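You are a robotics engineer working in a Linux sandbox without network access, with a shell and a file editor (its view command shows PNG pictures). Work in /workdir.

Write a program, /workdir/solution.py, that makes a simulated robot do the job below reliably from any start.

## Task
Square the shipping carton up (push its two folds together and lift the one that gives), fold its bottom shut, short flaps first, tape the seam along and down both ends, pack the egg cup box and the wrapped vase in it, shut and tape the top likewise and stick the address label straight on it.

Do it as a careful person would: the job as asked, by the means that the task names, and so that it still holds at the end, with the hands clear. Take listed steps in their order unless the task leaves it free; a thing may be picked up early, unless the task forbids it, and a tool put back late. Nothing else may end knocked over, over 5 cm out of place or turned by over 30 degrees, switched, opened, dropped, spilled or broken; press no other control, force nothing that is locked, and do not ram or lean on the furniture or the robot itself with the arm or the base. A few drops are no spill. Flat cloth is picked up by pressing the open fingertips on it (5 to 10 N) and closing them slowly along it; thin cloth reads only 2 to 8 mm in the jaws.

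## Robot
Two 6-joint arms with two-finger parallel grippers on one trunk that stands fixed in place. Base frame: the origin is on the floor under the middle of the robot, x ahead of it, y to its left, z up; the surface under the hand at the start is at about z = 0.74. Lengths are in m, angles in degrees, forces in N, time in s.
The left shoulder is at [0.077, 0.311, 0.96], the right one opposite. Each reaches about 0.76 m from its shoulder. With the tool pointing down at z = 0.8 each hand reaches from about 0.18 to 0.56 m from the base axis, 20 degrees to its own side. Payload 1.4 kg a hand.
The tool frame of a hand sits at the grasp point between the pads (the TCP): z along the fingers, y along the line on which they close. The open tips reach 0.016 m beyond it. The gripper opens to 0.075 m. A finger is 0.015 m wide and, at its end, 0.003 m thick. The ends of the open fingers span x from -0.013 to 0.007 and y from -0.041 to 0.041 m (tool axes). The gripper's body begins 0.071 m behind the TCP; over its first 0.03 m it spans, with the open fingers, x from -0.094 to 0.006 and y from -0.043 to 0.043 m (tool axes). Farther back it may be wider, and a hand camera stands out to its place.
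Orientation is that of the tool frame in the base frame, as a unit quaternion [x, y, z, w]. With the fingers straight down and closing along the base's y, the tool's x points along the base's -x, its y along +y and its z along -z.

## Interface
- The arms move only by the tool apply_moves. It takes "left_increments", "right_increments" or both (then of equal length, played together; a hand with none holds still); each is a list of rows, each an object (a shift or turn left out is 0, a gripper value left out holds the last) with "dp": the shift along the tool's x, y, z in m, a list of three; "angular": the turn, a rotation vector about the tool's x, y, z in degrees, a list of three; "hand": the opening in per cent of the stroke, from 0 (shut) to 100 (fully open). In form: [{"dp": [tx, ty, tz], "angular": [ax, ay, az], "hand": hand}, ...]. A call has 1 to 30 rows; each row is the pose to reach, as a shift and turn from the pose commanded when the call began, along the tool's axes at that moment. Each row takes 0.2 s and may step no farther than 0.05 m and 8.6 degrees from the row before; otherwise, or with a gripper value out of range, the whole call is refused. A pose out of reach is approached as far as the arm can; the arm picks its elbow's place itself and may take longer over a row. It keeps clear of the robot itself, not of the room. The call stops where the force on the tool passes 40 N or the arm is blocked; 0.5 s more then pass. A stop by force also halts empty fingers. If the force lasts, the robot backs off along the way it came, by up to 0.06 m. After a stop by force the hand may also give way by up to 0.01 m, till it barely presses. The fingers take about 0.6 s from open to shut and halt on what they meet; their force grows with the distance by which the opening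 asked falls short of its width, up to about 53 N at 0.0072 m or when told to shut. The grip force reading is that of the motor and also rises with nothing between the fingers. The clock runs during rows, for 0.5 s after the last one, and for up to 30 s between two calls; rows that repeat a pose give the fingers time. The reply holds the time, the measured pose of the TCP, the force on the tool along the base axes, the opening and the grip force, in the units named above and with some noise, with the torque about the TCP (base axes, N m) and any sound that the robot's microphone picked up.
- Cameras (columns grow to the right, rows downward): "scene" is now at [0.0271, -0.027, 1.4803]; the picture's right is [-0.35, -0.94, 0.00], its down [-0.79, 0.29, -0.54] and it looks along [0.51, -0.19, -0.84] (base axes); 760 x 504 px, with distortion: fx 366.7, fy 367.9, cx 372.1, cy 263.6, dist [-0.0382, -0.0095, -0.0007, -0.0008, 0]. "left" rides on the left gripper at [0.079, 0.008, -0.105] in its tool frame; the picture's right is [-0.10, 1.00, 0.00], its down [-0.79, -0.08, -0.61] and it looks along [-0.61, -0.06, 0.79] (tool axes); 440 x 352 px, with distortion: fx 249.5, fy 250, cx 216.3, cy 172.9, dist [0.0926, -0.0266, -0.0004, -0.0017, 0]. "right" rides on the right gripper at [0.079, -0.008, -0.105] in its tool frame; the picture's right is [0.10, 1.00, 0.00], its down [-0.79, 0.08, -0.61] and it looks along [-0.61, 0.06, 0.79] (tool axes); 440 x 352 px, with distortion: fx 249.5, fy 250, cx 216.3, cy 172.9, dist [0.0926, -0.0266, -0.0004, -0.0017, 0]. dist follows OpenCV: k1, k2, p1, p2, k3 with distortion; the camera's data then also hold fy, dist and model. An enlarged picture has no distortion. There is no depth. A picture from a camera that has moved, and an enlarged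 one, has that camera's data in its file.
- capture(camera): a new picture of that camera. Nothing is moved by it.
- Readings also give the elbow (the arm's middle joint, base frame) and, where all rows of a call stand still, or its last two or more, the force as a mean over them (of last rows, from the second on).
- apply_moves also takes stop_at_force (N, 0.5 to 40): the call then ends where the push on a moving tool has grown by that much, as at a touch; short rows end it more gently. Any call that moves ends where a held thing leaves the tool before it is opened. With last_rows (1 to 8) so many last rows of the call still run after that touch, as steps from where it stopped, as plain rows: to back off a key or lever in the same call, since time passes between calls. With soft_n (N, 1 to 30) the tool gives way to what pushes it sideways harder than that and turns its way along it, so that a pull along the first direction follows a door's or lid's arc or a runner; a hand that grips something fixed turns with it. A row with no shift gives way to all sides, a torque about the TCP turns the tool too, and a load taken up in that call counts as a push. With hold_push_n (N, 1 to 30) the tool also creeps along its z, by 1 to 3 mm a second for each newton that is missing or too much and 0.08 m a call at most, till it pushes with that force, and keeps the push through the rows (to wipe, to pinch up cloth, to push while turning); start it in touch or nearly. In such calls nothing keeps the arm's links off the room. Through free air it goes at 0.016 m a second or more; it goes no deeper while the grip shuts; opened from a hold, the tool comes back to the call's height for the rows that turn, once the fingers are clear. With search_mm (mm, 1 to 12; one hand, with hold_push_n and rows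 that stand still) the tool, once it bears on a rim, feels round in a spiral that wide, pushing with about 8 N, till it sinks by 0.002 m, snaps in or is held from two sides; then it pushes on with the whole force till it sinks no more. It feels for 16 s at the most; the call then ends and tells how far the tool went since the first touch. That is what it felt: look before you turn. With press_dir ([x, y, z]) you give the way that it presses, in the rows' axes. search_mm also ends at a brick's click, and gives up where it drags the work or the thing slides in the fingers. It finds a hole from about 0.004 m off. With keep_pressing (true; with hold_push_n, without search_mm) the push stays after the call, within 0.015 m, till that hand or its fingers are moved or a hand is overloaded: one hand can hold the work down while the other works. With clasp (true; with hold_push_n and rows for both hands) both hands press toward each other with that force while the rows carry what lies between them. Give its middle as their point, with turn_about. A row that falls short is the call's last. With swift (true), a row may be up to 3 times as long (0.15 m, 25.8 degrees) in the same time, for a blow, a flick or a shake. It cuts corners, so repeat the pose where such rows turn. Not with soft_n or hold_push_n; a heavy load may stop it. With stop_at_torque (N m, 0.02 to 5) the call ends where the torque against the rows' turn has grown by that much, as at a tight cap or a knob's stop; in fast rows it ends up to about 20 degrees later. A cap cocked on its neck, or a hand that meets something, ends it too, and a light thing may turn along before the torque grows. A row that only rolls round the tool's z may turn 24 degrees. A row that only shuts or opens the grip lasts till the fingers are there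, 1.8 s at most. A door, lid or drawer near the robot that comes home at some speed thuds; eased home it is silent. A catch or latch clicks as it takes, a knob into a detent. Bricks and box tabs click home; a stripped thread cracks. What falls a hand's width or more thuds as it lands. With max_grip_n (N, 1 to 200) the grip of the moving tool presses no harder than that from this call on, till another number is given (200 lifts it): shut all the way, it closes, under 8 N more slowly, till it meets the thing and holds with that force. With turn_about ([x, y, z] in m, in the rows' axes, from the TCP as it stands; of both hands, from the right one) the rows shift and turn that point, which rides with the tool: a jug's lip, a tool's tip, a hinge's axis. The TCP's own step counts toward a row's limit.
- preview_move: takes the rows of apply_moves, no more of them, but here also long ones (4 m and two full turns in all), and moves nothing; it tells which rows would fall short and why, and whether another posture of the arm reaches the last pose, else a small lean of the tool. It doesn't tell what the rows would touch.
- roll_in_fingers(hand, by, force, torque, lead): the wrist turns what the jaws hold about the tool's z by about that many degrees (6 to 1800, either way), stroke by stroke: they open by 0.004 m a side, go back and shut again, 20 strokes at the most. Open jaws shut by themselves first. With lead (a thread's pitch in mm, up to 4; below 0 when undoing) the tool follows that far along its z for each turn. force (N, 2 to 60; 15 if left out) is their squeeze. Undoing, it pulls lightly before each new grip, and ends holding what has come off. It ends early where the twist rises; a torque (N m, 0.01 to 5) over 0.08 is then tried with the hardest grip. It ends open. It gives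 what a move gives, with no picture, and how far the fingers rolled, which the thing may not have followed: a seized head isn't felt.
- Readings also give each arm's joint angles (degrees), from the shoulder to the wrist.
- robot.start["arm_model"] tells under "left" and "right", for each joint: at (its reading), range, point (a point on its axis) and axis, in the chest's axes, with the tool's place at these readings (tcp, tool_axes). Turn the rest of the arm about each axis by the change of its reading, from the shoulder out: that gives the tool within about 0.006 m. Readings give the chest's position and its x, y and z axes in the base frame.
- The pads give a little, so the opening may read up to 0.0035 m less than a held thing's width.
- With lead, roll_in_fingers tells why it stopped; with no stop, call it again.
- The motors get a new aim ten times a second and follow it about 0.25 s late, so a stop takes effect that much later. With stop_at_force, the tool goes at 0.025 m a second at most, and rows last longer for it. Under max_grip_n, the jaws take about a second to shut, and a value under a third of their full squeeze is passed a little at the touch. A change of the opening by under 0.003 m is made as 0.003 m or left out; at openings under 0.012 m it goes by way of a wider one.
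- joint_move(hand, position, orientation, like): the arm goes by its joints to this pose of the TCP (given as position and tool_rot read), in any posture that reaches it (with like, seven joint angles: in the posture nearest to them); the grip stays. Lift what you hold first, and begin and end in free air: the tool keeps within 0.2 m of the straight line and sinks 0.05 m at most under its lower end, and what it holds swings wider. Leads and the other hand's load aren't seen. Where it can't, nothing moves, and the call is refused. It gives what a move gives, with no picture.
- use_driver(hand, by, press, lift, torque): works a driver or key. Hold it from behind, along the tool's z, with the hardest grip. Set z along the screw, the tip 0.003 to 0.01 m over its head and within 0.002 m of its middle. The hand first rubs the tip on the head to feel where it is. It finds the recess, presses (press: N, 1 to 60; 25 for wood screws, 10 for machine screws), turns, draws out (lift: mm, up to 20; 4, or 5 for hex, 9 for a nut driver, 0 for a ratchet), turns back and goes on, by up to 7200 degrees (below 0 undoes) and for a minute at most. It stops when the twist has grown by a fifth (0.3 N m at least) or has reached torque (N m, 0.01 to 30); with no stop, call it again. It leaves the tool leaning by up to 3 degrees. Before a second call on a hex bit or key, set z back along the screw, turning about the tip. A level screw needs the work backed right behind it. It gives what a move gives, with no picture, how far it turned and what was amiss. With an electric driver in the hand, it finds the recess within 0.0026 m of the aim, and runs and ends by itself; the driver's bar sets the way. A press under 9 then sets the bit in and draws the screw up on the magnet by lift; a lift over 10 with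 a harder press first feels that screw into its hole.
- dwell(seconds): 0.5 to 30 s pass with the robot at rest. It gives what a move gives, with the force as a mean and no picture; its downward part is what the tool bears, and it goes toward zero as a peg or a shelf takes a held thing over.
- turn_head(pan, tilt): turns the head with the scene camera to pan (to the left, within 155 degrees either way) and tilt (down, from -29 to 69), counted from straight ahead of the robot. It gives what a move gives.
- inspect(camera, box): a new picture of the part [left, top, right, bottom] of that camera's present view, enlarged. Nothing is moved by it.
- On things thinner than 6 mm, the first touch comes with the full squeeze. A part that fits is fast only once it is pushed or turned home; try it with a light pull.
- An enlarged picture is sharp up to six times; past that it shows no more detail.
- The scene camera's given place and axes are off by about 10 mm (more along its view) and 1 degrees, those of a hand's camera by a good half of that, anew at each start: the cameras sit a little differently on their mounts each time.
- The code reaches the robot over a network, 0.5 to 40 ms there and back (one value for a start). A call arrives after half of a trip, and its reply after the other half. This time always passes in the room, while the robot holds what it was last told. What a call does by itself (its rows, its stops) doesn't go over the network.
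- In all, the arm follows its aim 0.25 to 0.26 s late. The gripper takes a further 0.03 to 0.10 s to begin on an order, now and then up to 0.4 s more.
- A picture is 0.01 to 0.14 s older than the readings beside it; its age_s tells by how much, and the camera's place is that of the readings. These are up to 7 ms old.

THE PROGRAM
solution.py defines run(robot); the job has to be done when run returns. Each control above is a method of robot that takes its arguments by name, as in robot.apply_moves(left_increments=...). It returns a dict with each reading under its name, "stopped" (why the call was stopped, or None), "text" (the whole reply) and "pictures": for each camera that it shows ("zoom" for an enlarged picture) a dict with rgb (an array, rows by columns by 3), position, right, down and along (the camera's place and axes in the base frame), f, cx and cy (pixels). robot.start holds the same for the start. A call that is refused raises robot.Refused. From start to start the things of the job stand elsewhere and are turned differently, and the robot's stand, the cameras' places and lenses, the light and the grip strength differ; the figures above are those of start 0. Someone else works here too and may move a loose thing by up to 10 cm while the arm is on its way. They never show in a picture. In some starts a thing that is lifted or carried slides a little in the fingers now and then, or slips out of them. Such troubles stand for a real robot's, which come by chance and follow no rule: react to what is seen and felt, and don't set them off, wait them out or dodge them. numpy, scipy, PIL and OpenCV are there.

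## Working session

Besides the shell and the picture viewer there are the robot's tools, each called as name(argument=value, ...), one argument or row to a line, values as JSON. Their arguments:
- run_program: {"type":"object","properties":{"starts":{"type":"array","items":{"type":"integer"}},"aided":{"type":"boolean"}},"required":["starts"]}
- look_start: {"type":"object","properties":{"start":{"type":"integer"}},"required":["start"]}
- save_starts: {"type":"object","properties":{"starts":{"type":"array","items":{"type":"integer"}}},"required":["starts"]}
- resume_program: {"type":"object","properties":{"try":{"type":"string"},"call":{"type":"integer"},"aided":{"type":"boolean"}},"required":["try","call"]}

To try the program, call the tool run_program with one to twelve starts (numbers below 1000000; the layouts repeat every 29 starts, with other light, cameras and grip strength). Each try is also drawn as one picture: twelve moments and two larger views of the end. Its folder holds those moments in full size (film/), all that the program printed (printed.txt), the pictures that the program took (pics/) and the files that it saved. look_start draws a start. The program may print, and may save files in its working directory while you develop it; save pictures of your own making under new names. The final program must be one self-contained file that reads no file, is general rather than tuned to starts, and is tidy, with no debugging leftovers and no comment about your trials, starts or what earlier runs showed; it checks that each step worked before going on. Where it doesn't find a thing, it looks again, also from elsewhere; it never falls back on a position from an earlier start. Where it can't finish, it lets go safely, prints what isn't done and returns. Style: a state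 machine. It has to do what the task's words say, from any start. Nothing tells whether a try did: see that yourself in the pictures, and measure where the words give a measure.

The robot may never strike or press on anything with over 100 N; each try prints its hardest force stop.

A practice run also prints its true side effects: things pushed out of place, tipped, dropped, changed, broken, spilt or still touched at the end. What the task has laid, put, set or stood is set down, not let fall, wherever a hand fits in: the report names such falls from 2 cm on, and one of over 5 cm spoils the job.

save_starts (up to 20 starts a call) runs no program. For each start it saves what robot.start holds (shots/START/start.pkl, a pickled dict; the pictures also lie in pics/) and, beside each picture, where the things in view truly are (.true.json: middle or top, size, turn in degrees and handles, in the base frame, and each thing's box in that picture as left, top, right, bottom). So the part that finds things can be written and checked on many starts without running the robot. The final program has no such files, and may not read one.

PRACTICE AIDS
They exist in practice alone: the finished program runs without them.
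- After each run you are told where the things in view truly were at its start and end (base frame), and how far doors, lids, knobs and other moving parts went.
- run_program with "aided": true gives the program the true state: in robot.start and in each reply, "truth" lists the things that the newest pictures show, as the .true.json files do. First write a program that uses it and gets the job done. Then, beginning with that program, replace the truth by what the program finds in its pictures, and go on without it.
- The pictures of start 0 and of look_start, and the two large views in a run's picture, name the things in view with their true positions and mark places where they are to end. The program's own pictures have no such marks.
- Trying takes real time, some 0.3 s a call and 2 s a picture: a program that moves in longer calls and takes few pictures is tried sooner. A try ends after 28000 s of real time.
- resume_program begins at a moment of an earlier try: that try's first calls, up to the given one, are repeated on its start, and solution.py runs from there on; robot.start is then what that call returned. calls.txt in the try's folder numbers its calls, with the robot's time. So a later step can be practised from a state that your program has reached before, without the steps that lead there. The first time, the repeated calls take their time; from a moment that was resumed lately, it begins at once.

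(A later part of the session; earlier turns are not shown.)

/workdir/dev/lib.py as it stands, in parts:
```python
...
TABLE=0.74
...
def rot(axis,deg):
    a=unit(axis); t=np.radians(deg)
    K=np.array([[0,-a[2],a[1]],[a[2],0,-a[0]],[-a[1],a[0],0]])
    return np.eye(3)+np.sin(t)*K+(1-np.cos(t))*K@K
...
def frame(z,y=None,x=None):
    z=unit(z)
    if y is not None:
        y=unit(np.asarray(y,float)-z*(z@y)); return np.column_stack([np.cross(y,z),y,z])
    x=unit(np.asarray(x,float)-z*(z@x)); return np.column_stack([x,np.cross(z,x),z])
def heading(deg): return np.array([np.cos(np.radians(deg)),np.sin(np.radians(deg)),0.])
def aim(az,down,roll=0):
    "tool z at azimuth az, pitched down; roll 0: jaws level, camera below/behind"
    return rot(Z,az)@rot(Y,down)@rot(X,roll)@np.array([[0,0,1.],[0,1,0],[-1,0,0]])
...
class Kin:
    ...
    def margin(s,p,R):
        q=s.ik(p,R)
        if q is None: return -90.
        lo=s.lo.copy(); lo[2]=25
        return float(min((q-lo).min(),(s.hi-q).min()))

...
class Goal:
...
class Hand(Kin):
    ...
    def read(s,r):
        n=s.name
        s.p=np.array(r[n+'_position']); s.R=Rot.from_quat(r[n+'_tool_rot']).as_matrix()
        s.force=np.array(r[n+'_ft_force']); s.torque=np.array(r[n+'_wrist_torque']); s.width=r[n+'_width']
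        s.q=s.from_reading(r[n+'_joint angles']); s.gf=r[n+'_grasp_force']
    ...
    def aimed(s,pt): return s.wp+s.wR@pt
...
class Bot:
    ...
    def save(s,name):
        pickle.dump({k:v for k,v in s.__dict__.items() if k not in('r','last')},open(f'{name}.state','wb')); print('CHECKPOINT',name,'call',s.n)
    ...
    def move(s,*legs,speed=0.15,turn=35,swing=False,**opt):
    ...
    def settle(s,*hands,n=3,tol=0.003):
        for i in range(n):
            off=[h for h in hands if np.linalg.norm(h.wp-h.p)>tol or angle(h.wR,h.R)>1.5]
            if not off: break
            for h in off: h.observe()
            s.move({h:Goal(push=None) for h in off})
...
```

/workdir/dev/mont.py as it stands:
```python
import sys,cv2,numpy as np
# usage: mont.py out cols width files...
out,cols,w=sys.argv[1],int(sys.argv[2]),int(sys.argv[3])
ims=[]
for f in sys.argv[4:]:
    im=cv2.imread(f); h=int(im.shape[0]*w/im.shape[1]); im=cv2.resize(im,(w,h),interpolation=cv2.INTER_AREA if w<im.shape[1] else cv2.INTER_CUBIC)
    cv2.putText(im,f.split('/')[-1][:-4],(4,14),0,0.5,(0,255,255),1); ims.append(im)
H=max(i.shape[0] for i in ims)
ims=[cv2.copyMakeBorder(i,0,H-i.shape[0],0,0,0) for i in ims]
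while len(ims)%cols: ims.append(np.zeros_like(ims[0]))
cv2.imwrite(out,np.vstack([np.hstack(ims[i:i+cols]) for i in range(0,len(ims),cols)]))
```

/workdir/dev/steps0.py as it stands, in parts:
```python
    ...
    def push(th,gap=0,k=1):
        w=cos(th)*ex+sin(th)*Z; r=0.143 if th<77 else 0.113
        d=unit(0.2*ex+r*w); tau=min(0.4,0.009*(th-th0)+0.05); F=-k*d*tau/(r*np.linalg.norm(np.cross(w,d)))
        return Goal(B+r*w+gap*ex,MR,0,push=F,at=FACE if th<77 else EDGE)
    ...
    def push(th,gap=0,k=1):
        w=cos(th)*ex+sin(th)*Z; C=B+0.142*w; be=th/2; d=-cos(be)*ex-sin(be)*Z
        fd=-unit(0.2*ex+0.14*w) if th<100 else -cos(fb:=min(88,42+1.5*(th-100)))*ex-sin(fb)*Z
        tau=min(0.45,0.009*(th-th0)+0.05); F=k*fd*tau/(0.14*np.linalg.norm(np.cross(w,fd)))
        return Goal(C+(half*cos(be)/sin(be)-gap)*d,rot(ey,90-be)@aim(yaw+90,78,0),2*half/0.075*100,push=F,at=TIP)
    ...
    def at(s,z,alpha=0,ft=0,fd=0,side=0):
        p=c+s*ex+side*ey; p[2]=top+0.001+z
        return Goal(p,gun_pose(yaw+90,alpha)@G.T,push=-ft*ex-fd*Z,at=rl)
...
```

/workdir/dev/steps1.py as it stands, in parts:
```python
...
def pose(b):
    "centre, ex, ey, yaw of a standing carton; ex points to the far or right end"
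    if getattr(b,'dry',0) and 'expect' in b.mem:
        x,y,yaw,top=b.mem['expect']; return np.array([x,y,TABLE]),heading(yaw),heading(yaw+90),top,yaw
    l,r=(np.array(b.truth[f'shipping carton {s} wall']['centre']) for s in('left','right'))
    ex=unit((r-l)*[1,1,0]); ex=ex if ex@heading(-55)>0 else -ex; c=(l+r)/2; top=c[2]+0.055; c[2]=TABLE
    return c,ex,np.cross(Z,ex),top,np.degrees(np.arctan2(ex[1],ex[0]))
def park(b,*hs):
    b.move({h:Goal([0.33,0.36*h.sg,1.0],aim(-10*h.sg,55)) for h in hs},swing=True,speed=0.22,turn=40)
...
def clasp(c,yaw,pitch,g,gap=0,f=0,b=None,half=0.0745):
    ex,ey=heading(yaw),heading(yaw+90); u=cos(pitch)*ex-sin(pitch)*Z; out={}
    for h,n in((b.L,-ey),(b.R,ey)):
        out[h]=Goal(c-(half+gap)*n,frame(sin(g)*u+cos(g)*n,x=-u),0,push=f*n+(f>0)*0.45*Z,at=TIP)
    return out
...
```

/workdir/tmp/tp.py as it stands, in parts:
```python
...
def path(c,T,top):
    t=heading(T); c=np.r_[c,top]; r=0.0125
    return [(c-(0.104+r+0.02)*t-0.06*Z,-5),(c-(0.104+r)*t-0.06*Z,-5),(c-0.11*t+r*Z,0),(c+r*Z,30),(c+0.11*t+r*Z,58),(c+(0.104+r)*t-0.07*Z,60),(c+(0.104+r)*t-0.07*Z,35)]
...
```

```bash
cd /workdir; cat dev/steps1.py; cat dev/exp.py; cat dev/dry.py; cat dev/d.sh dev/ms.sh; cat solution.py
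```

```text
from steps0 import *
def pose(b):
    "centre, ex, ey, yaw of a standing carton; ex points to the far or right end"
    if getattr(b,'dry',0) and 'expect' in b.mem:
        x,y,yaw,top=b.mem['expect']; return np.array([x,y,TABLE]),heading(yaw),heading(yaw+90),top,yaw
    l,r=(np.array(b.truth[f'shipping carton {s} wall']['centre']) for s in('left','right'))
    ex=unit((r-l)*[1,1,0]); ex=ex if ex@heading(-55)>0 else -ex; c=(l+r)/2; top=c[2]+0.055; c[2]=TABLE
    return c,ex,np.cross(Z,ex),top,np.degrees(np.arctan2(ex[1],ex[0]))
def park(b,*hs):
    b.move({h:Goal([0.33,0.36*h.sg,1.0],aim(-10*h.sg,55)) for h in hs},swing=True,speed=0.22,turn=40)
def swivel(b,to,yaw_to):
    L=b.L; c,ex,ey,top,yaw=pose(b); to=np.r_[to,TABLE]
    def on(t,dz=0,grip=None):
        y=yaw+(yaw_to-yaw)*t; p=c+(to-c)*t+0.0715*heading(y+90)-0.03*heading(y); p[2]=top+0.05+dz
        return {L:Goal(p,aim(y,45),grip)}
    b.move(on(0,0.07,70),swing=True,speed=0.22,turn=40); b.settle(L); b.track(on(0),speed=0.08); b.settle(L)
    b.jaws(L,0,max_grip_n=20); b.show(L)
    b.move(*[on(t) for t in(0.25,0.5,0.75,1)],speed=0.08,turn=25); b.settle(L)
    b.jaws(L,60,max_grip_n=200); b.move(on(1,0.07)); b.mem['expect']=(*to[:2],yaw_to,top)
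def long_flaps(b,hold=10,dbg=True):
    L,R=b.L,b.R; c,ex,ey,top,yaw=pose(b)
    def on(x,z,f=0):
        out={}; ph=max(0,np.degrees(np.arctan2(x,z)))
        for h,n in((L,-ey),(R,ey)):
            p=c+(x-0.075-0.002*cos(ph))*n; p[2]=top+0.003+z
            out[h]=Goal(p,aim(yaw-48*h.sg,35),0,push=f*(cos(ph)*n-sin(ph)*Z),at=TIP)
        return out
    def rep(t='l'):
        if not dbg: return
        b.snap(t,c+0.15*Z,0.55); c2,e2,n2,_,y2=pose(b); print(t,b.angles(),c2[:2],round(y2),'tilt',b.truth['shipping carton']['tilt'],*[np.round([(h.at(TIP)-c2)@n2,h.at(TIP)[2]-top],3) for h in(L,R)],L.pushing().round(1),R.pushing().round(1))
    L.bias*=0; R.bias*=0
    b.move(on(-0.04,0.10),speed=0.2,turn=40,swing=True); b.move(on(-0.025,0.046)); b.settle(L,R)
    b.track(on(-0.01,0.046),on(0,0.046),speed=0.04)
    arc=[(0.008,0.046,3),(0.02,0.045,5),(0.032,0.040,5.5),(0.041,0.031,5.5),(0.047,0.021,5.5),(0.049,0.011,5.5),(0.049,0.002,6)]
    b.track(*[on(*k) for k in arc],speed=0.04,tries=2,each=rep)
    b.move(on(0.049,0,8)); rep()
    b.call('dwell',seconds=hold)
    L.bias*=0; R.bias*=0
    b.move(*[on(*k) for k in((0.046,0.012,2),(0.04,0.03,0),(0.02,0.06),(-0.04,0.09))],speed=0.08); park(b,L,R); rep('lfree')
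def hold(b,s,M,grip,side=0,f=14):
    L=b.L; c,ex,ey,top,yaw=b.mem['box']; p=c+s*ex+side*ey; p[2]=top+0.003
    b.move({L:Goal(p+0.075*Z,M,grip,at=TIP)},speed=0.15); b.settle(L)
    b.go(L,p+0.04*Z,at=TIP); b.settle(L); b.go(L,p+0.015*Z,at=TIP,speed=0.05); b.go(L,p,at=TIP,push=-f*Z,speed=0.04)
def unhold(b):
    L=b.L; b.go(L,at=TIP); b.go(L,L.wp+0.04*Z); L.bias*=0
def tape_start(b,rep):
    L,R=b.L,b.R; c,ex,ey,top,yaw=b.mem['box']; at,where=taper(b); W=0.1155
    b.move({R:at(0.15,0.04)},swing=True,speed=0.15); b.settle(R); b.track({R:at(0.14,-0.055)},speed=0.08); b.settle(R); rep('before')
    b.move({R:at(W,-0.055)},{R:at(W,-0.055,0,5)},speed=0.03); rep('wall')
    b.track({R:at(W,-0.03,0,5)},{R:at(W,-0.008,0,5)},speed=0.03,bearing=True); rep('up')
    b.move({R:at(W,0.002,0,4.5)},{R:at(0.112,0.01,0,3)},{R:at(0.1,0.0125,0,1,0.5)},{R:at(0.09,0.0125,0,0,3)},{R:at(0.085,0.0125,0,0,7)},speed=0.03); rep('over')
    b.track(*[{R:at(s,0.0125,0,0,7)} for s in(0.06,0.035,0.015)],speed=0.04,bearing=True); rep('half')
def tape_end(b,rep):
    L,R=b.L,b.R; c,ex,ey,top,yaw=b.mem['box']; at,where=taper(b); W=0.1155
    unhold(b); b.go(L,c+0.2*ey+0.04*ex+(top-TABLE+0.06)*Z,aim(-65,40),0,at=TIP)
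    b.track(*[{R:at(s,0.0125,a,0,7)} for s,a in((-0.01,12),(-0.035,25),(-0.06,38),(-0.085,50))],speed=0.04,turn=20,bearing=True); rep('roll')
    hold(b,0.055,aim(-65,40),0,0.01); rep('held')
def tape_down(b,rep,al=52):
    L,R=b.L,b.R; c,ex,ey,top,yaw=b.mem['box']; at,where=taper(b)
    s,z0,_=where()[0]; z=z0
    b.move({R:at(s,z0,al,0,4)})
    while z>z0-0.009 and s>-0.16:
        s-=0.006; b.track({R:at(s,z0,al,0,4)},speed=0.03,bearing=True); z=where()[0][1]; print(round(s,3),where()[0])
    s=where()[0][0]; rep('drop')
    b.move({R:at(s-0.003,z0-0.02,al,0,2)},{R:at(s-0.003,z0-0.03,al,-1,1)},speed=0.03); rep('below')
    b.move({R:at(s-0.003,z0-0.033,al,-4.5)},speed=0.03); rep('turned'); s,z,_=where()[0]
    if z>z0-0.02: print('climbed'); return
    b.track(*[{R:at(s,k,al+3,-5)} for k in np.linspace(z,z0-0.075,3)[1:]],speed=0.03,bearing=True); rep('down'); b.mem['end']=where()[0]
def taping_report(b):
    R=b.R; c,ex,ey,top,yaw=b.mem['box']; at,where=taper(b)
    def rep(t):
        b.snap(t,c+0.16*Z,0.5); d=R.at(roller_in_hand(b)[0])-c; c2=pose(b)
        print(t,*where(),'true',np.round([d@ex,d[2]+TABLE-top,d@ey],3),R.pushing().round(1),c2[0][:2],round(c2[4]))
    return rep
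def cut(b,rep):
    L,R=b.L,b.R; at,where=taper(b); s,z,_=b.mem['end']; keep=R.bias.copy()
    for a in(46,39,32,25):
        b.track({R:at(s,z,a,-5)},speed=0.03,turn=15,bearing=True)
        if 'snap' in b.last.get('text',''): break
    print('cut at',a); R.bias=keep
    b.move({R:at(s,z,a)},{R:at(s-0.04,z+0.01,a)},speed=0.04); unhold(b); b.go(L,L.wp+0.15*Y+0.04*Z); park(b,L)
    b.move({R:at(s-0.04,0.06,20)},speed=0.1)
def gun_home(b):
    R=b.R; p,M=b.mem['gun_home']; R.bias*=0
    b.fly(R,[0.45,-0.3,1.1],gun_pose(30,0)); b.fly(R,p+0.08*Z-0.06*M[:,2],M); b.settle(R); b.snap('carry',p,0.5)
    b.go(R,p+0.06*Z,speed=0.04); b.show(R); b.snap('edge',p,0.5); b.jaws(R,0,max_grip_n=8); R.weight=1.5
    b.go(R,p+0.03*Z,speed=0.03); b.show(R); b.snap('edge',p,0.5); R.weight=0; R.bias*=0
    b.go(R,p+0.004*Z,speed=0.03); b.show(R); b.jaws(R,70,max_grip_n=200); b.go(R,p-0.04*M[:,2]+0.02*Z,speed=0.05); b.go(R,p-0.09*M[:,2]+0.06*Z); park(b,R)
    b.snap('home',p,0.5); print(b.tr('red tape gun'))
def twist(b,to,yaw_to,f=3):
    L,R=b.L,b.R; c,ex,ey,top,yaw=pose(b); to=np.r_[to,TABLE]
    def on(t,dz=0,f=0):
        out={}
        for h in(L,R):
            p=c+(to-c)*t-0.065*h.sg*heading(yaw+(yaw_to-yaw)*t); p[2]=top+dz
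            out[h]=Goal(p,aim(-50*h.sg,50),0,push=-f*Z,at=TIP)
        return out
    b.move(on(0,0.05),swing=True,speed=0.22,turn=40); b.settle(L,R); b.move(on(0,0.01),on(0),on(0,0,f),speed=0.04)
    b.track(*[on(t,0,f) for t in(0.2,0.4,0.6,0.8,1,1)],speed=0.06,bearing=True); b.show(L,R)
    L.bias*=0; R.bias*=0; b.move(on(1),on(1,0.06)); b.mem['expect']=(*to[:2],yaw_to,top)
def clasp(c,yaw,pitch,g,gap=0,f=0,b=None,half=0.0745):
    ex,ey=heading(yaw),heading(yaw+90); u=cos(pitch)*ex-sin(pitch)*Z; out={}
    for h,n in((b.L,-ey),(b.R,ey)):
        out[h]=Goal(c-(half+gap)*n,frame(sin(g)*u+cos(g)*n,x=-u),0,push=f*n+(f>0)*0.45*Z,at=TIP)
    return out
def turn_over(b,to=(0.43,0.0),f=9,g=32,dbg=True):
    L,R=b.L,b.R; c,ex,ey,top,yaw=pose(b); to=np.r_[to,TABLE]; h=0.119
    on=lambda p,yaw,pitch,gap=0,f=0:clasp(p,yaw,pitch,g,gap,f,b)
    def rep(t):
        if dbg: b.snap(t,to+0.1*Z,0.55); b.show(L,R); print(t,b.tr('shipping carton'))
    L.bias*=0; R.bias*=0
    def side(p,yaw,gap=0,f=0): return {k:Goal(p+k.sg*(0.0765+gap)*heading(yaw+90),aim(yaw-58*k.sg,40),0,push=-k.sg*f*heading(yaw+90),at=TIP) for k in(L,R)}
    b.move(side(c+(h+0.1)*Z,yaw,0.05),swing=True,speed=0.22,turn=40); b.move(side(c+h*Z,yaw,0.025)); b.settle(L,R)
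    b.move(side(c+h*Z,yaw),side(c+h*Z,yaw,0,3),speed=0.04)
    b.track(*[side(c+(to-c)*t+h*Z,yaw*(1-t),0,3) for t in(0.5,1,1)],speed=0.06,turn=20,bearing=True); rep('swung')
    b.move(side(to+h*Z,0),side(to+h*Z,0,0.025),speed=0.05)
    for h0,h1 in((h,0.1035),(0.1035,0.181-h)):
        L.bias*=0; R.bias*=0
        b.move(on(to+h0*Z,0,30,0.02),turn=40); b.settle(L,R); b.move(on(to+h0*Z,0,30),on(to+h0*Z,0,30,0,f),speed=0.04); rep('clasp')
        r=np.hypot(h0,h1); a0=np.degrees(np.arctan2(h0,h1))
        b.move(*[on(to+(r*sin(a0+a)+0.01)*Z,0,30+a,0,f) for a in(0,15,30,45)],speed=0.06,turn=25); rep('half')
        b.move(*[on(to+(r*sin(a0+a)+0.01)*Z,0,30+a,0,f) for a in(60,75,90)],speed=0.06,turn=25); rep('full')
        b.move(on(to+(h1-0.002)*Z,0,120,0,f),on(to+h1*Z,0,120),on(to+h1*Z,0,120,0.02),speed=0.04)
    b.move(on(to+(h1+0.03)*Z,0,80,0.05),on(to+0.25*Z,0,60,0.08)); park(b,L,R); rep('up'); b.mem['expect']=(*to[:2],0,0.85)
from steps1 import *
def run(robot):
    b=Bot(robot,'/workdir/runs/063_start0/upright.state'); L,R=b.L,b.R
    c,ex,ey,top,yaw=pose(b); h=0.15; yaw=-3
    def lag(t): print(t,*[((k.at(TIP)-k.aimed(TIP))*1000).round() for k in(L,R)],L.force,R.force)
    for g,pitch,roll in((28,50,0),(10,45,0),(28,50,70),(45,60,0)):
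        L.bias*=0; R.bias*=0
        def on(p,gap=0,f=0):
            out=clasp(p,yaw,pitch,g,gap,f,b)
            for k,G in out.items(): G.R=G.R@rot(Z,-k.sg*roll); G.push[2]=0
            return out
        b.move(on(c+h*Z,0.03),swing=True); b.settle(L,R); b.move(on(c+h*Z),on(c+h*Z,0,6),speed=0.04); lag(f'g{g} r{roll}')
        b.move(on(c+(h-0.04)*Z,0,6),speed=0.04); lag('down'); b.call('dwell',seconds=3); lag('dwell')
        b.move(on(c+(h-0.04)*Z),on(c+(h-0.04)*Z,0.03),speed=0.04)
import sys; sys.path.insert(0,'/workdir/dev')
from lib import *
import lib, exp, io, contextlib
os.chdir('/workdir/tmp')
class Fake:
    def __init__(s):
        s.start=pickle.load(open('/workdir/shots/0/start.pkl','rb')); s.start['truth']=json.load(open('/workdir/shots/0/pics/000_scene.true.json'))['things']; s.pic=s.start['pictures']['scene']
    def __getattr__(s,name):
        def f(**k):
            return {'stopped':None,'text':'','pictures':{c:s.pic for c in('scene','left','right','zoom')}}
        return f

def send(s,rows,**o):
    for h,r in rows.items():
        ms=[h.margin(*h.fk(q)) for q,_ in r]; i=int(np.argmin(ms))
        f=sys._getframe(1)
        while 'lib.py' in f.f_code.co_filename: f=f.f_back
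        if ms[i]<6: print('line',f.f_lineno,h.name,'margin',round(ms[i]),h.fk(r[i][0])[0],np.round(r[i][0]))
        h.cp,h.cR=h.fk(r[-1][0]); h.p,h.R=h.wp.copy(),h.wR.copy(); h.q=h.ik(h.p,h.R)
    return True
Bot.dry=True; Bot.hzoom=lambda *a,**k:None; Bot.send=send; Bot.show=lambda *a,**k:None; Bot.snap=lambda *a,**k:None; Bot.hsnap=lambda *a,**k:None; Bot.save=lambda *a:None
_init=Bot.__init__
def init(s,robot,state=None):
    if state: robot.start={}
    _init(s,robot,state)
Bot.__init__=init
lib.print=lambda *a,**k:None; exp.print=lambda *a,**k:None
exp.run(Fake()); print('dry ok')
#!/bin/bash
cd /workdir; python3 dev/dry.py 2>&1 | grep '^line\|dry ok\|Err\|steps.*line\|exp.py.*line'
#!/bin/bash
# ms.sh [cols width [glob]] : montage of the newest run's snaps
cd /workdir; D=$(ls -dt runs/*/ | head -1); rm -f tmp/c.png
python3 dev/mont.py tmp/c.png ${1:-3} ${2:-500} $(ls $D${3:-s[0-9]*.png}) && echo $D
import sys
sys.path.insert(0,'/workdir/dev')
def run(robot):
    import exp
    exp.run(robot)
```

View /workdir/start0/pics/000_scene.png

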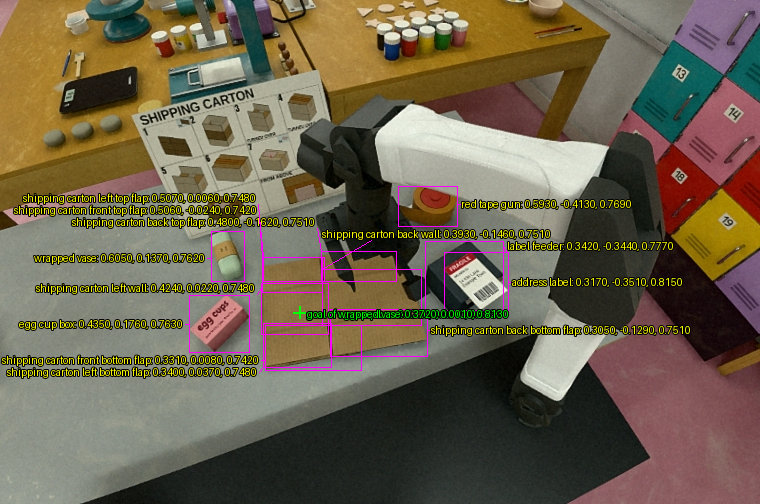

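```bash
cd /workdir; cat > dev/exp.py <<'E'
from steps1 import *
def run(robot):
    b=Bot(robot,'/workdir/runs/063_start0/upright.state'); L,R=b.L,b.R
    c,ex,ey,top,yaw=pose(b); h=0.135; yaw=-5
    def lag(t): print(t,*[((k.at(TIP)-k.aimed(TIP))*1000).round() for k in(L,R)],L.pushing().round(1),R.pushing().round(1),np.round(b.tr('shipping carton')['centre'],3),b.tr('shipping carton')['tilt'])
    for g,pitch,roll in((28,50,0),(14,45,0),(28,50,-70)):
        L.bias*=0; R.bias*=0
        def on(p,gap=0,f=0):
            out=clasp(p,yaw,pitch,g,gap,f,b)
            for k,G in out.items(): G.R=G.R@rot(Z,-k.sg*roll); G.push[2]=0
            return out
        b.move(on(c+h*Z,0.03),swing=True); b.settle(L,R); b.move(on(c+h*Z),on(c+h*Z,0,6),speed=0.04); b.snap('a',c+0.1*Z,0.5); lag(f'g{g} r{roll}')
        b.move(on(c+(h+0.03)*Z,0,6),speed=0.04); b.snap('b',c+0.1*Z,0.5); lag('up')
        b.move(on(c+(h-0.01)*Z,0,6),speed=0.04); b.snap('b',c+0.1*Z,0.5); lag('down')
        b.move(on(c+(h-0.01)*Z),on(c+(h-0.01)*Z,0.03),speed=0.04)
E
dev/d.sh
```

```text
dry ok
```

resume_program(
  try="063_start0",
  call=345,
  aided=true,
)

```text
start 0: the program ran to its end; ended at 606 s after 29 calls; force stops 0; side effects: none; picture: runs/065_start0/film.png
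truly, at the start (base frame, m): shipping carton middle [0.418, -0.008, 0.742], turned -100.0 degrees; egg cup box middle [0.435, 0.176, 0.763], turned -57.0 degrees; shipping carton inside top [0.372, 0.001, 0.813], turned -100.0 degrees; wrapped vase middle [0.605, 0.137, 0.762], turned 7.0 degrees; address label middle [0.317, -0.351, 0.815], turned -76.0 degrees; shipping carton back bottom flap middle [0.305, -0.129, 0.751], turned to 0.0 degrees (shut 90.0, open 0.0); shipping carton back wall middle [0.393, -0.146, 0.751], turned to 178.0 degrees (shut 90.0, open 0.0); shipping carton front bottom flap middle [0.331, 0.008, 0.742], turned to 0.0 degrees (shut 90.0, open 0.0); shipping carton left bottom flap middle [0.34, 0.037, 0.748], turned to 0.0 degrees (shut 90.0, open 0.0); shipping carton back top flap middle [0.48, -0.162, 0.751], turned to 0.0 degrees (shut 90.0, open 0.0); label feeder middle [0.342, -0.344, 0.777], turned -76.0 degrees; shipping carton left wall middle [0.424, 0.022, 0.748], turned to 2.0 degrees (shut 90.0, open 0.0); shipping carton front top flap middle [0.506, -0.024, 0.742], turned to 0.0 degrees (shut 90.0, open 0.0); shipping carton left top flap middle [0.507, 0.006, 0.748], turned to 0.0 degrees (shut 90.0, open 0.0); red tape gun middle [0.593, -0.413, 0.769], turned 114.0 degrees
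truly, at the end (base frame, m): shipping carton middle [0.396, -0.063, 0.864], turned -7.0 degrees; egg cup box middle [0.322, 0.5, 0.763], turned -35.0 degrees; shipping carton inside top [0.404, 0.008, 0.911], turned -7.0 degrees; wrapped vase middle [0.516, 0.472, 0.762], turned 25.0 degrees; address label middle [0.317, -0.351, 0.815], turned -76.0 degrees; shipping carton back wall middle [0.42, 0.079, 0.864], turned to 92.8 degrees (shut 90.0, open 0.0); shipping carton front bottom flap middle [0.4, -0.028, 0.917], turned to 90.2 degrees (shut 90.0, open 0.0); shipping carton back bottom flap middle [0.415, 0.043, 0.917], turned to 90.1 degrees (shut 90.0, open 0.0); shipping carton front top flap middle [0.396, -0.063, 0.775], turned to -0.4 degrees (shut 90.0, open 0.0); shipping carton back top flap middle [0.42, 0.078, 0.775], turned to 1.2 degrees (shut 90.0, open 0.0); shipping carton left bottom flap middle [0.342, 0.014, 0.913], turned to 90.6 degrees (shut 90.0, open 0.0); shipping carton right bottom flap middle [0.474, 0.001, 0.913], turned to 89.9 degrees (shut 90.0, open 0.0); shipping carton left wall middle [0.307, 0.02, 0.864], turned to 87.2 degrees (shut 90.0, open 0.0); shipping carton right wall middle [0.509, -0.005, 0.864], turned to 87.2 degrees (shut 90.0, open 0.0); shipping carton left top flap middle [0.307, 0.02, 0.779], turned to -0.0 degrees (shut 90.0, open 0.0); label feeder middle [0.342, -0.344, 0.777], turned -76.0 degrees
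truly, parts that move: shipping carton back bottom flap turns from 90 (shut) to 0 (open) degrees: 0 at the start, 0 to 90.2 on the way, 90.1 at the end; shipping carton back wall turns from 90 (shut) to 0 (open) degrees: 178 at the start, 92.8 to 178 on the way, 92.8 at the end; shipping carton front bottom flap turns from 90 (shut) to 0 (open) degrees: 0 at the start, 0 to 90.2 on the way, 90.2 at the end; shipping carton left bottom flap turns from 90 (shut) to 0 (open) degrees: 0 at the start, 0 to 90.6 on the way, 90.6 at the end; shipping carton back top flap turns from 90 (shut) to 0 (open) degrees: 0 at the start, 0 to 3.9 on the way, 1.2 at the end; shipping carton left wall turns from 90 (shut) to 0 (open) degrees: 2 at the start, 2 to 87.2 on the way, 87.2 at the end; shipping carton front top flap turns from 90 (shut) to 0 (open) degrees: 0 at the start, -2.4 to 0.9 on the way, -0.4 at the end; shipping carton left top flap turns from 90 (shut) to 0 (open) degrees: 0 at the start, 0 to 0 on the way, -0 at the end
g28 r0 [-1. -1.  3.] [-2.  0. -1.] [-1.  -4.9 -0.7] [-1.5  2.9 -2.2] [ 0.393 -0.063  0.864] 90
up [-0. -1.  2.] [-2.  0.  2.] [-1.9 -3.7 -0.9] [-1.7  2.5 -2.4] [ 0.394 -0.063  0.864] 90
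down [4. 2. 3.] [ 2.  4. 39.] [-1.4 -6.2 -0.4] [ -0.4   5.8 -11.2] [ 0.396 -0.059  0.864] 90
g14 r0 [-4. -2. -0.] [-1.  1.  1.] [-3.5 -1.6 -3.5] [-2.6  1.8 -6.3] [ 0.397 -0.062  0.864] 90
up [-4. -2. -3.] [-4.  1. -1.] [-2.  -2.5 -1.6] [-2.7  1.5 -6.4] [ 0.391 -0.063  0.89 ] 91
down [-4. -2.  9.] [-2.  2. 10.] [-2.8 -2.1 -5.1] [-2.2  1.9 -8.1] [ 0.395 -0.061  0.864] 90
g28 r-70 [ 0. -2.  2.] [-1.  1. -2.] [-1.2 -3.1 -0.1] [-1.1  1.4 -0.9] [ 0.395 -0.063  0.864] 90
up [ 3. -2.  3.] [-1.  1. -0.] [-1.9 -2.  -0.2] [-1.7  0.9 -1.5] [ 0.396 -0.063  0.864] 90
down [ 1. -3.  4.] [-2.  1. -3.] [-0.6 -3.9  0.1] [-0.8  1.7 -0.5] [ 0.396 -0.063  0.864] 90
```

```bash
cd /workdir
cat > tmp/t1.py <<'E'
import sys; sys.path.insert(0,'/workdir/dev')
from steps1 import *
L,R=Hand('left'),Hand('right')
for cx,cy,yaw in((0.42,0.0,0),(0.42,0.1,10),(0.40,0.12,15),(0.38,0.12,15),(0.36,0.12,15),(0.40,0.12,20),(0.38,0.15,20),(0.45,0.12,15)):
  for g,dn in((6,0),(10,0),(10,5),(8,8)):
    out=[]
    for h in(L,R):
        ms=[]
        for roll,z in((-90,0.095),(-90,0.17),(-45,0.17),(0,0.17),(45,0.17),(90,0.17),(90,0.086)):
            p=np.array([cx,cy,TABLE+z])+h.sg*0.0745*heading(yaw+90); M=aim(yaw-h.sg*(90-g),dn,roll*h.sg)
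            ms.append(h.margin(p-M@TIP,M))
        out.append(np.round(ms).astype(int))
    print(cx,cy,yaw,g,dn,*out)
E
python3 tmp/t1.py
```

```text
0.42 0.0 0 6 0 [ -3   8  10   9   2  -8 -23] [ -3   8  10   9   2  -8 -23]
0.42 0.0 0 10 0 [ -5   5   9   8   0 -10 -25] [ -5   5   9   8   0 -10 -25]
0.42 0.0 0 10 5 [15 15 16 17 19 13 -6] [15 15 16 17 19 13 -6]
0.42 0.0 0 8 8 [14 14 15 17 18  5  5] [14 14 15 17 18  5  5]
0.42 0.1 10 6 0 [-11   0   4   3  -5 -17 -34] [12 13 13 15 13  5 -7]
0.42 0.1 10 10 0 [-14  -2   3   1  -8 -20 -37] [ 9 17 18 18 11  3 -9]
0.42 0.1 10 10 5 [ 9  9 10 11 12  8 -8] [18 18 19 20 22 17  7]
0.42 0.1 10 8 8 [ 9  9 10 11 12 -8 -8] [17 17 18 19 21  8  8]
0.4 0.12 15 6 0 [-20  -7  -1  -3 -13 -27 -45] [11 11 11 12 14  7 -5]
0.4 0.12 15 10 0 [-23  -9  -4  -4 -15 -31 -49] [11 15 16 17 12  5 -7]
0.4 0.12 15 10 5 [  9   9  10  12  11   7 -22] [16 16 17 18 19 15 11]
0.4 0.12 15 8 8 [10 10 11 12 13 -5 -5] [15 15 16 17 18  6  6]
0.38 0.12 15 6 0 [-25 -11  -5  -6 -17 -34 -52] [10 12 12 14 11  3 -9]
0.38 0.12 15 10 0 [-28 -13  -7  -8 -20 -38 -56] [  7  16  17  17  10   1 -11]
0.38 0.12 15 10 5 [  8   8   9  11   7   3 -28] [17 17 18 19 21 16  6]
0.38 0.12 15 8 8 [ 9  9 10 11 12 -8 -8] [16 16 17 18 20  7  7]
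0.36 0.12 15 6 0 [-30 -15  -8  -9 -22 -41 -59] [  6  13  14  15   9   0 -13]
0.36 0.12 15 10 0 [-33 -18 -11 -11 -26 -47 -64] [  3  13  16  14   7  -2 -15]
0.36 0.12 15 10 5 [  7   7   8  10   3  -1 -33] [18 18 19 21 22 17  2]
0.36 0.12 15 8 8 [  8   8   9  10   9 -12 -12] [17 17 18 20 21  9  9]
0.4 0.12 20 6 0 [-26 -11  -5  -6 -17 -34 -53] [6 6 6 7 8 8 0]
0.4 0.12 20 10 0 [-29 -14  -8  -8 -20 -39 -57] [10 10 10 11 12  8 -3]
0.4 0.12 20 10 5 [ -3  14  15  13   6  -9 -39] [11 11 12 13 14 10 10]
0.4 0.12 20 8 8 [ 14  14  15  17   9   5 -20] [11 11 12 12 13 -4 -4]
0.38 0.15 20 6 0 [-28 -13  -7  -8 -20 -39 -57] [10 10 11 12 13 10 -1]
0.38 0.15 20 10 0 [-32 -16  -9 -10 -24 -44 -61] [14 14 15 16 15  8 -4]
0.38 0.15 20 10 5 [  7   7   8   9   4   0 -29] [15 15 16 17 18 15 15]
0.38 0.15 20 8 8 [  8   8   9  10  10 -13 -13] [15 15 15 16 17  4  4]
0.45 0.12 15 6 0 [ -9   2   6   5  -4 -15 -31] [ 9  9  9 10 11 11  5]
0.45 0.12 15 10 0 [-12   0   4   3  -6 -17 -34] [13 13 13 14 16 13  2]
0.45 0.12 15 10 5 [ 11  11  12  14  15  12 -10] [14 14 14 16 17 13 13]
0.45 0.12 15 8 8 [11 11 12 13 14 -1 -1] [13 13 14 15 16  2  2]
```

```bash
cd /workdir; cat > dev/steps2.py <<'E'
from steps1 import *
def swing_box(b,to,yaw_to,h=0.119):
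    L,R=b.L,b.R; c,ex,ey,top,yaw=pose(b); to=np.r_[to,TABLE]
    def side(t,gap=0,f=0,dz=0):
        y=yaw+(yaw_to-yaw)*t; n=heading(y+90)
        return {k:Goal(c+(to-c)*t+(h+dz)*Z+k.sg*(0.0765+gap)*n,aim(y-58*k.sg,40),0,push=-k.sg*f*n,at=TIP) for k in(L,R)}
    L.bias*=0; R.bias*=0
    b.move(side(0,0.05,0,0.1),swing=True,speed=0.22,turn=40); b.move(side(0,0.025)); b.settle(L,R)
    b.move(side(0),side(0,0,3),speed=0.04)
    b.track(*[side(t,0,3) for t in(0.33,0.66,1,1)],speed=0.06,turn=20,bearing=True)
    b.move(side(1),side(1,0.025),speed=0.05); b.mem['expect']=(*to[:2],yaw_to,top)
def flip(b,f=6,g=12,h0=0.098):
    L,R=b.L,b.R; c,ex,ey,top,yaw=pose(b)
    def on(z,a,gap=0,f=0):
        out=clasp(c+z*Z,yaw,35+a*50/180,g,gap,f,b)
        for k,G in out.items(): G.R=G.R@rot(Z,-k.sg*(a*130/180-25)*SIGN)
        return out
    def rep(t):
        b.snap(t,c+0.1*Z,0.55); print(t,*[((k.at(TIP)-k.aimed(TIP))*1000).round() for k in(L,R)],b.tr('shipping carton'))
    L.bias*=0; R.bias*=0
    print(on(h0,0)[L].R[:,0],on(h0,180)[L].R[:,0])
    b.move(on(h0+0.02,0,0.025),swing=True,turn=40); b.move(on(h0,0,0.015)); b.settle(L,R); b.move(on(h0,0),on(h0,0,0,f),speed=0.04); rep('clasp')
    b.move(on(0.13,0,0,f),on(0.155,30,0,f),speed=0.06,turn=25); rep('30')
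    b.track(on(0.155,60,0,f),on(0.155,90,0,f),speed=0.06,turn=25,bearing=True); rep('90')
    b.track(on(0.155,120,0,f),on(0.155,150,0,f),speed=0.06,turn=25,bearing=True); rep('150')
    h1=0.181-h0
    b.track(on(0.13,180,0,f),on(h1+0.01,180,0,f),speed=0.06,turn=25,bearing=True); rep('180')
    b.move(on(h1-0.003,180,0,f),on(h1,180),on(h1,180,0.02),speed=0.04)
    b.move(on(h1+0.05,150,0.05),on(0.25,60,0.08)); park(b,L,R); rep('up'); b.mem['expect']=(*c[:2],yaw,0.85)
SIGN=-1
E
cat > dev/exp.py <<'E'
from steps2 import *
def run(robot):
    b=Bot(robot,'/workdir/runs/062_start0/taped.state'); L,R=b.L,b.R
    swing_box(b,(0.43,0.1),10); b.snap('swung',[0.42,0.1,0.85],0.55); print(pose(b)); b.save('swung')
    flip(b); print(b.angles()); b.save('flipped')
E
python3 dev/dry.py 2>&1 | tail -20
```

```text
[-0.4437 -0.2696  0.8547] [-0.9352 -0.1103 -0.3364]
line 22 left margin 6 [0.4089 0.2147 0.8586] [ 15.  47. 132. -38. -82. -99.]
line 22 right margin 1 [ 0.4459 -0.0095  0.858 ] [ 16.  58. 108. -51.  71. 117.]
line 22 right margin 1 [ 0.4406 -0.0026  0.8302] [ 17.  64. 106. -58.  71. 117.]
line 22 left margin 2 [0.4085 0.1866 0.8334] [  10.   55.  135.  -64.  -77. -116.]
line 22 right margin 1 [0.4386 0.0047 0.8297] [ 18.  64. 106. -59.  70. 117.]
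clasp [0. 0. 0.] [0. 0. 0.] {'centre': [0.375, -0.026, 0.864], 'yaw': -31.0, 'tilt': 90, 'foot_top_z': [0.811, 0.917], 'size': [0.2, 0.106, 0.004]}
line 23 left margin 2 [0.4085 0.1785 0.8645] [   8.   47.  136.  -59.  -77. -116.]
line 23 right margin 1 [0.425  0.0237 0.8508] [ 21.  60. 107. -58.  69. 117.]
30 [0. 0. 0.] [0. 0. 0.] {'centre': [0.375, -0.026, 0.864], 'yaw': -31.0, 'tilt': 90, 'foot_top_z': [0.811, 0.917], 'size': [0.2, 0.106, 0.004]}
90 [0. 0. 0.] [0. 0. 0.] {'centre': [0.375, -0.026, 0.864], 'yaw': -31.0, 'tilt': 90, 'foot_top_z': [0.811, 0.917], 'size': [0.2, 0.106, 0.004]}
150 [0. 0. 0.] [0. 0. 0.] {'centre': [0.375, -0.026, 0.864], 'yaw': -31.0, 'tilt': 90, 'foot_top_z': [0.811, 0.917], 'size': [0.2, 0.106, 0.004]}
180 [0. 0. 0.] [0. 0. 0.] {'centre': [0.375, -0.026, 0.864], 'yaw': -31.0, 'tilt': 90, 'foot_top_z': [0.811, 0.917], 'size': [0.2, 0.106, 0.004]}
up [0. 0. 0.] [0. 0. 0.] {'centre': [0.375, -0.026, 0.864], 'yaw': -31.0, 'tilt': 90, 'foot_top_z': [0.811, 0.917], 'size': [0.2, 0.106, 0.004]}
dry ok
```

```bash
cd /workdir; python3 - <<'E'
s=open('dev/steps2.py').read()
s=s.replace("""        out=clasp(c+z*Z,yaw,35+a*50/180,g,gap,f,b)
        for k,G in out.items(): G.R=G.R@rot(Z,-k.sg*(a*130/180-25)*SIGN)
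""","""        out=clasp(c+z*Z,yaw,50-a*15/180,g,gap,f,b)
        for k,G in out.items(): G.R=frame(G.R[:,2],x=cos(155+a)*ex+sin(155+a)*Z)
""").replace("SIGN=-1\n","")
open('dev/steps2.py','w').write(s)
E
python3 dev/dry.py 2>&1 | grep -v centre | tail -20
```

```text
[-0.851  -0.3406  0.3998] [ 0.8412  0.3561 -0.4068]
dry ok
```

resume_program(
  try="062_start0",
  call=311,
  aided=true,
)

```text
start 0: the program ran to its end; ended at 572 s after 34 calls; force stops 0; side effects: none; picture: runs/066_start0/film.png
truly, at the start (base frame, m): shipping carton middle [0.418, -0.008, 0.742], turned -100.0 degrees; egg cup box middle [0.435, 0.176, 0.763], turned -57.0 degrees; shipping carton inside top [0.372, 0.001, 0.813], turned -100.0 degrees; wrapped vase middle [0.605, 0.137, 0.762], turned 7.0 degrees; address label middle [0.317, -0.351, 0.815], turned -76.0 degrees; shipping carton back bottom flap middle [0.305, -0.129, 0.751], turned to 0.0 degrees (shut 90.0, open 0.0); shipping carton back wall middle [0.393, -0.146, 0.751], turned to 178.0 degrees (shut 90.0, open 0.0); shipping carton front bottom flap middle [0.331, 0.008, 0.742], turned to 0.0 degrees (shut 90.0, open 0.0); shipping carton left bottom flap middle [0.34, 0.037, 0.748], turned to 0.0 degrees (shut 90.0, open 0.0); shipping carton back top flap middle [0.48, -0.162, 0.751], turned to 0.0 degrees (shut 90.0, open 0.0); label feeder middle [0.342, -0.344, 0.777], turned -76.0 degrees; shipping carton left wall middle [0.424, 0.022, 0.748], turned to 2.0 degrees (shut 90.0, open 0.0); shipping carton front top flap middle [0.506, -0.024, 0.742], turned to 0.0 degrees (shut 90.0, open 0.0); shipping carton left top flap middle [0.507, 0.006, 0.748], turned to 0.0 degrees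 (shut 90.0, open 0.0); red tape gun middle [0.593, -0.413, 0.769], turned 114.0 degrees
truly, at the end (base frame, m): shipping carton middle [0.452, 0.037, 0.864], turned 8.0 degrees; egg cup box middle [0.322, 0.5, 0.763], turned -35.0 degrees; shipping carton inside top [0.442, 0.109, 0.911], turned 8.0 degrees; wrapped vase middle [0.516, 0.472, 0.762], turned 25.0 degrees; address label middle [0.317, -0.351, 0.815], turned -76.0 degrees; label feeder middle [0.342, -0.344, 0.777], turned -76.0 degrees; shipping carton back wall middle [0.439, 0.181, 0.864], turned to 92.8 degrees (shut 90.0, open 0.0); shipping carton back bottom flap middle [0.444, 0.145, 0.917], turned to 90.2 degrees (shut 90.0, open 0.0); shipping carton left bottom flap middle [0.38, 0.098, 0.913], turned to 90.6 degrees (shut 90.0, open 0.0); shipping carton left wall middle [0.344, 0.095, 0.864], turned to 87.2 degrees (shut 90.0, open 0.0); shipping carton back top flap middle [0.439, 0.18, 0.775], turned to 0.7 degrees (shut 90.0, open 0.0); shipping carton right bottom flap middle [0.511, 0.12, 0.913], turned to 89.9 degrees (shut 90.0, open 0.0); shipping carton front bottom flap middle [0.447, 0.073, 0.917], turned to 90.2 degrees (shut 90.0, open 0.0); shipping carton left top flap middle [0.344, 0.095, 0.779], turned to -0.0 degrees (shut 90.0, open 0.0); shipping carton right wall middle [0.546, 0.123, 0.864], turned to 87.2 degrees (shut 90.0, open 0.0); red tape gun middle [0.63, -0.396, 0.769], turned 118.0 degrees
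truly, parts that move: shipping carton back bottom flap turns from 90 (shut) to 0 (open) degrees: 0 at the start, 0 to 90.3 on the way, 90.2 at the end; shipping carton back wall turns from 90 (shut) to 0 (open) degrees: 178 at the start, 92.8 to 178 on the way, 92.8 at the end; shipping carton front bottom flap turns from 90 (shut) to 0 (open) degrees: 0 at the start, 0 to 90.3 on the way, 90.2 at the end; shipping carton left bottom flap turns from 90 (shut) to 0 (open) degrees: 0 at the start, 0 to 90.8 on the way, 90.6 at the end; shipping carton back top flap turns from 90 (shut) to 0 (open) degrees: 0 at the start, 0 to 0.9 on the way, 0.7 at the end; shipping carton left wall turns from 90 (shut) to 0 (open) degrees: 2 at the start, 2 to 87.2 on the way, 87.2 at the end; shipping carton front top flap turns from 90 (shut) to 0 (open) degrees: 0 at the start, 0 to 0.7 on the way, 0.2 at the end; shipping carton left top flap turns from 90 (shut) to 0 (open) degrees: 0 at the start, 0 to 0 on the way, -0 at the end
(array([0.4295, 0.103 , 0.74  ]), array([0.9904, 0.138 , 0.    ]), array([-0.138 ,  0.9904,  0.    ]), np.float64(0.919), np.float64(7.930466299631602))
CHECKPOINT swung call 323
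[-0.8627 -0.3097  0.3998] [ 0.8536  0.3255 -0.4068]
clasp [ 1. -0. -2.] [-3.  1.  1.] {'centre': [0.437, 0.037, 0.864], 'yaw': 6.0, 'tilt': 90, 'foot_top_z': [0.811, 0.918], 'size': [0.2, 0.106, 0.004]}
30 [-0. -1. -2.] [-6. -1.  1.] {'centre': [0.439, 0.036, 0.891], 'yaw': 6.0, 'tilt': 89, 'foot_top_z': [0.78, 1.002], 'size': [0.2, 0.106, 0.004]}
90 [-0. -1.  1.] [-0.  1.  2.] {'centre': [0.448, 0.038, 0.899], 'yaw': 7.0, 'tilt': 90, 'foot_top_z': [0.788, 1.01], 'size': [0.2, 0.106, 0.004]}
150 [-1. -1.  0.] [-1. -1.  0.] {'centre': [0.443, 0.035, 0.905], 'yaw': 7.0, 'tilt': 90, 'foot_top_z': [0.81, 1.0], 'size': [0.2, 0.106, 0.004]}
180 [ 6. -0. 14.] [ 6.  2. 12.] {'centre': [0.448, 0.036, 0.864], 'yaw': 8.0, 'tilt': 90, 'foot_top_z': [0.811, 0.917], 'size': [0.2, 0.106, 0.004]}
!! limit left [ 15.  27. 142. -18. -82. 119.]
!! limit left [ 16.  25. 138.  -3. -82. 121.]
!! limit left [ 17.  23. 134.  12. -82. 124.]
!! limit left [ 18.  23. 129.  26. -82. 128.]
!! limit left [ 18.  22. 126.  33. -82. 122.]
!! limit left [ 19.  22. 123.  39. -81. 118.]
!! limit left [ 22.  32.  92.  88. -78.  75.]
!! limit left [ 23.  33.  89.  92. -78.  71.]
up [-0.  6.  6.] [-14.  -3.  -4.] {'centre': [0.452, 0.037, 0.864], 'yaw': 8.0, 'tilt': 90, 'foot_top_z': [0.811, 0.917], 'size': [0.2, 0.106, 0.004]}
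back B=90 front B=90 left B=90 left wall=87 right B=89
CHECKPOINT flipped call 345
```

```bash
cd /workdir; dev/ms.sh 4 400
```

```text
runs/066_start0/
```

View /workdir/tmp/c.png

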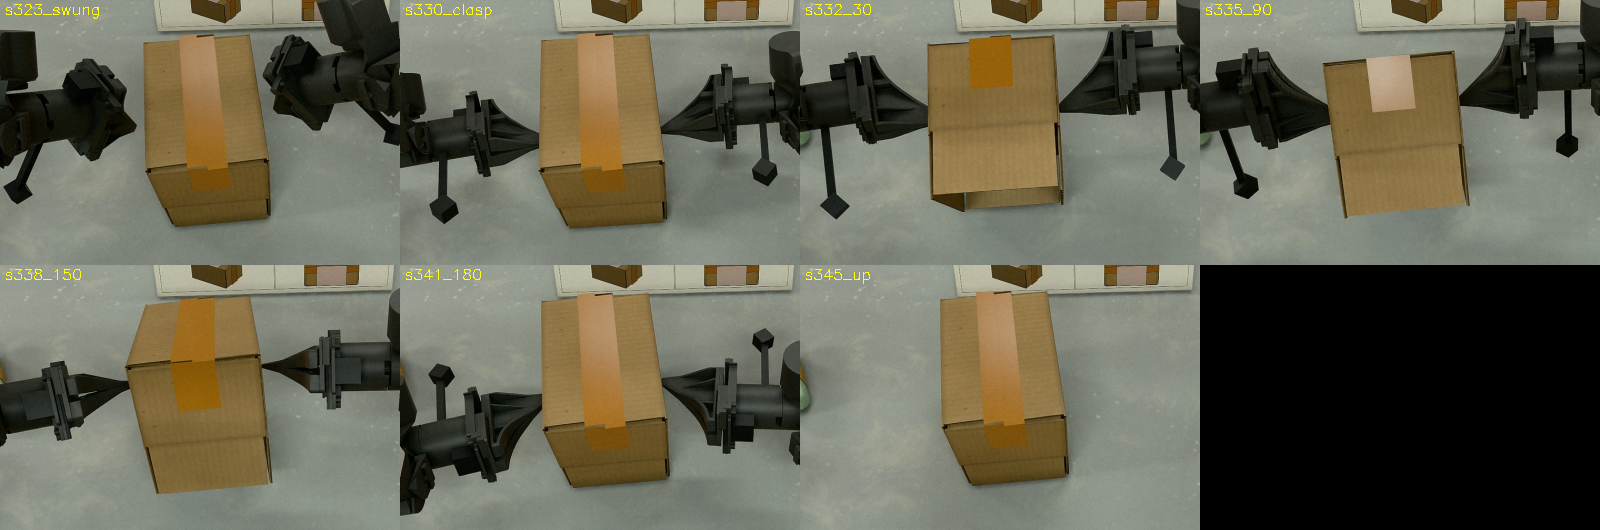

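```bash
cd /workdir; python3 - <<'E'
s=open('dev/steps2.py').read()
s=s.replace("""b.tr('shipping carton'))
    L.bias*=0; R.bias*=0
    print(on(h0,0)[L].R[:,0],on(h0,180)[L].R[:,0])
""","""L.force,R.force,(b.truth['shipping carton']['centre']-R.at(TIP)).round(3),(np.array(b.truth['shipping carton inside']['top'])-(L.at(TIP)+R.at(TIP))/2).round(3),round(np.linalg.norm(L.at(TIP)-R.at(TIP)),4))
    L.bias*=0; R.bias*=0
""").replace("b.move(on(h1+0.05,150,0.05),on(0.25,60,0.08))","b.move(on(h1+0.03,170,0.04),on(0.2,90,0.06))")
open('dev/steps2.py','w').write(s)
E
cat > dev/exp.py <<'E'
from steps2 import *
def run(robot):
    b=Bot(robot,'/workdir/runs/066_start0/swung.state'); L,R=b.L,b.R
    print(b.truth['shipping carton inside'])
    flip(b,f=11,h0=0.106); print(b.angles()); b.save('flipped')
E
python3 dev/dry.py 2>&1 | cut -c1-300| tail -20
```

```text
clasp [0. 0. 0.] [0. 0. 0.] [1.3 0.2 0. ] [ 1.5  1.6 -1.9] [-0.007  0.005  0.018] [-0.004  0.003  0.065] 0.149
30 [0. 0. 0.] [0. 0. 0.] [1.3 0.2 0. ] [ 1.5  1.6 -1.9] [-0.007  0.005 -0.031] [-0.004  0.003  0.016] 0.149
90 [0. 0. 0.] [0. 0. 0.] [1.3 0.2 0. ] [ 1.5  1.6 -1.9] [-0.007  0.005 -0.031] [-0.004  0.003  0.016] 0.149
150 [0. 0. 0.] [0. 0. 0.] [1.3 0.2 0. ] [ 1.5  1.6 -1.9] [-0.007  0.005 -0.031] [-0.004  0.003  0.016] 0.149
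180 [0. 0. 0.] [0. 0. 0.] [1.3 0.2 0. ] [ 1.5  1.6 -1.9] [-0.007  0.005  0.039] [-0.004  0.003  0.086] 0.149
line 27 left margin 6 [0.3976 0.1654 0.8199] [  3.  48. 151. -82. -78.  94.]
line 28 left margin 5 [0.4034 0.2283 0.8524] [ 15.  26. 148. -29. -81. 113.]
up [0. 0. 0.] [0. 0. 0.] [1.3 0.2 0. ] [ 1.5  1.6 -1.9] [ 0.097  0.39  -0.123] [ 0.087  0.103 -0.076] 0.7168
dry ok
```

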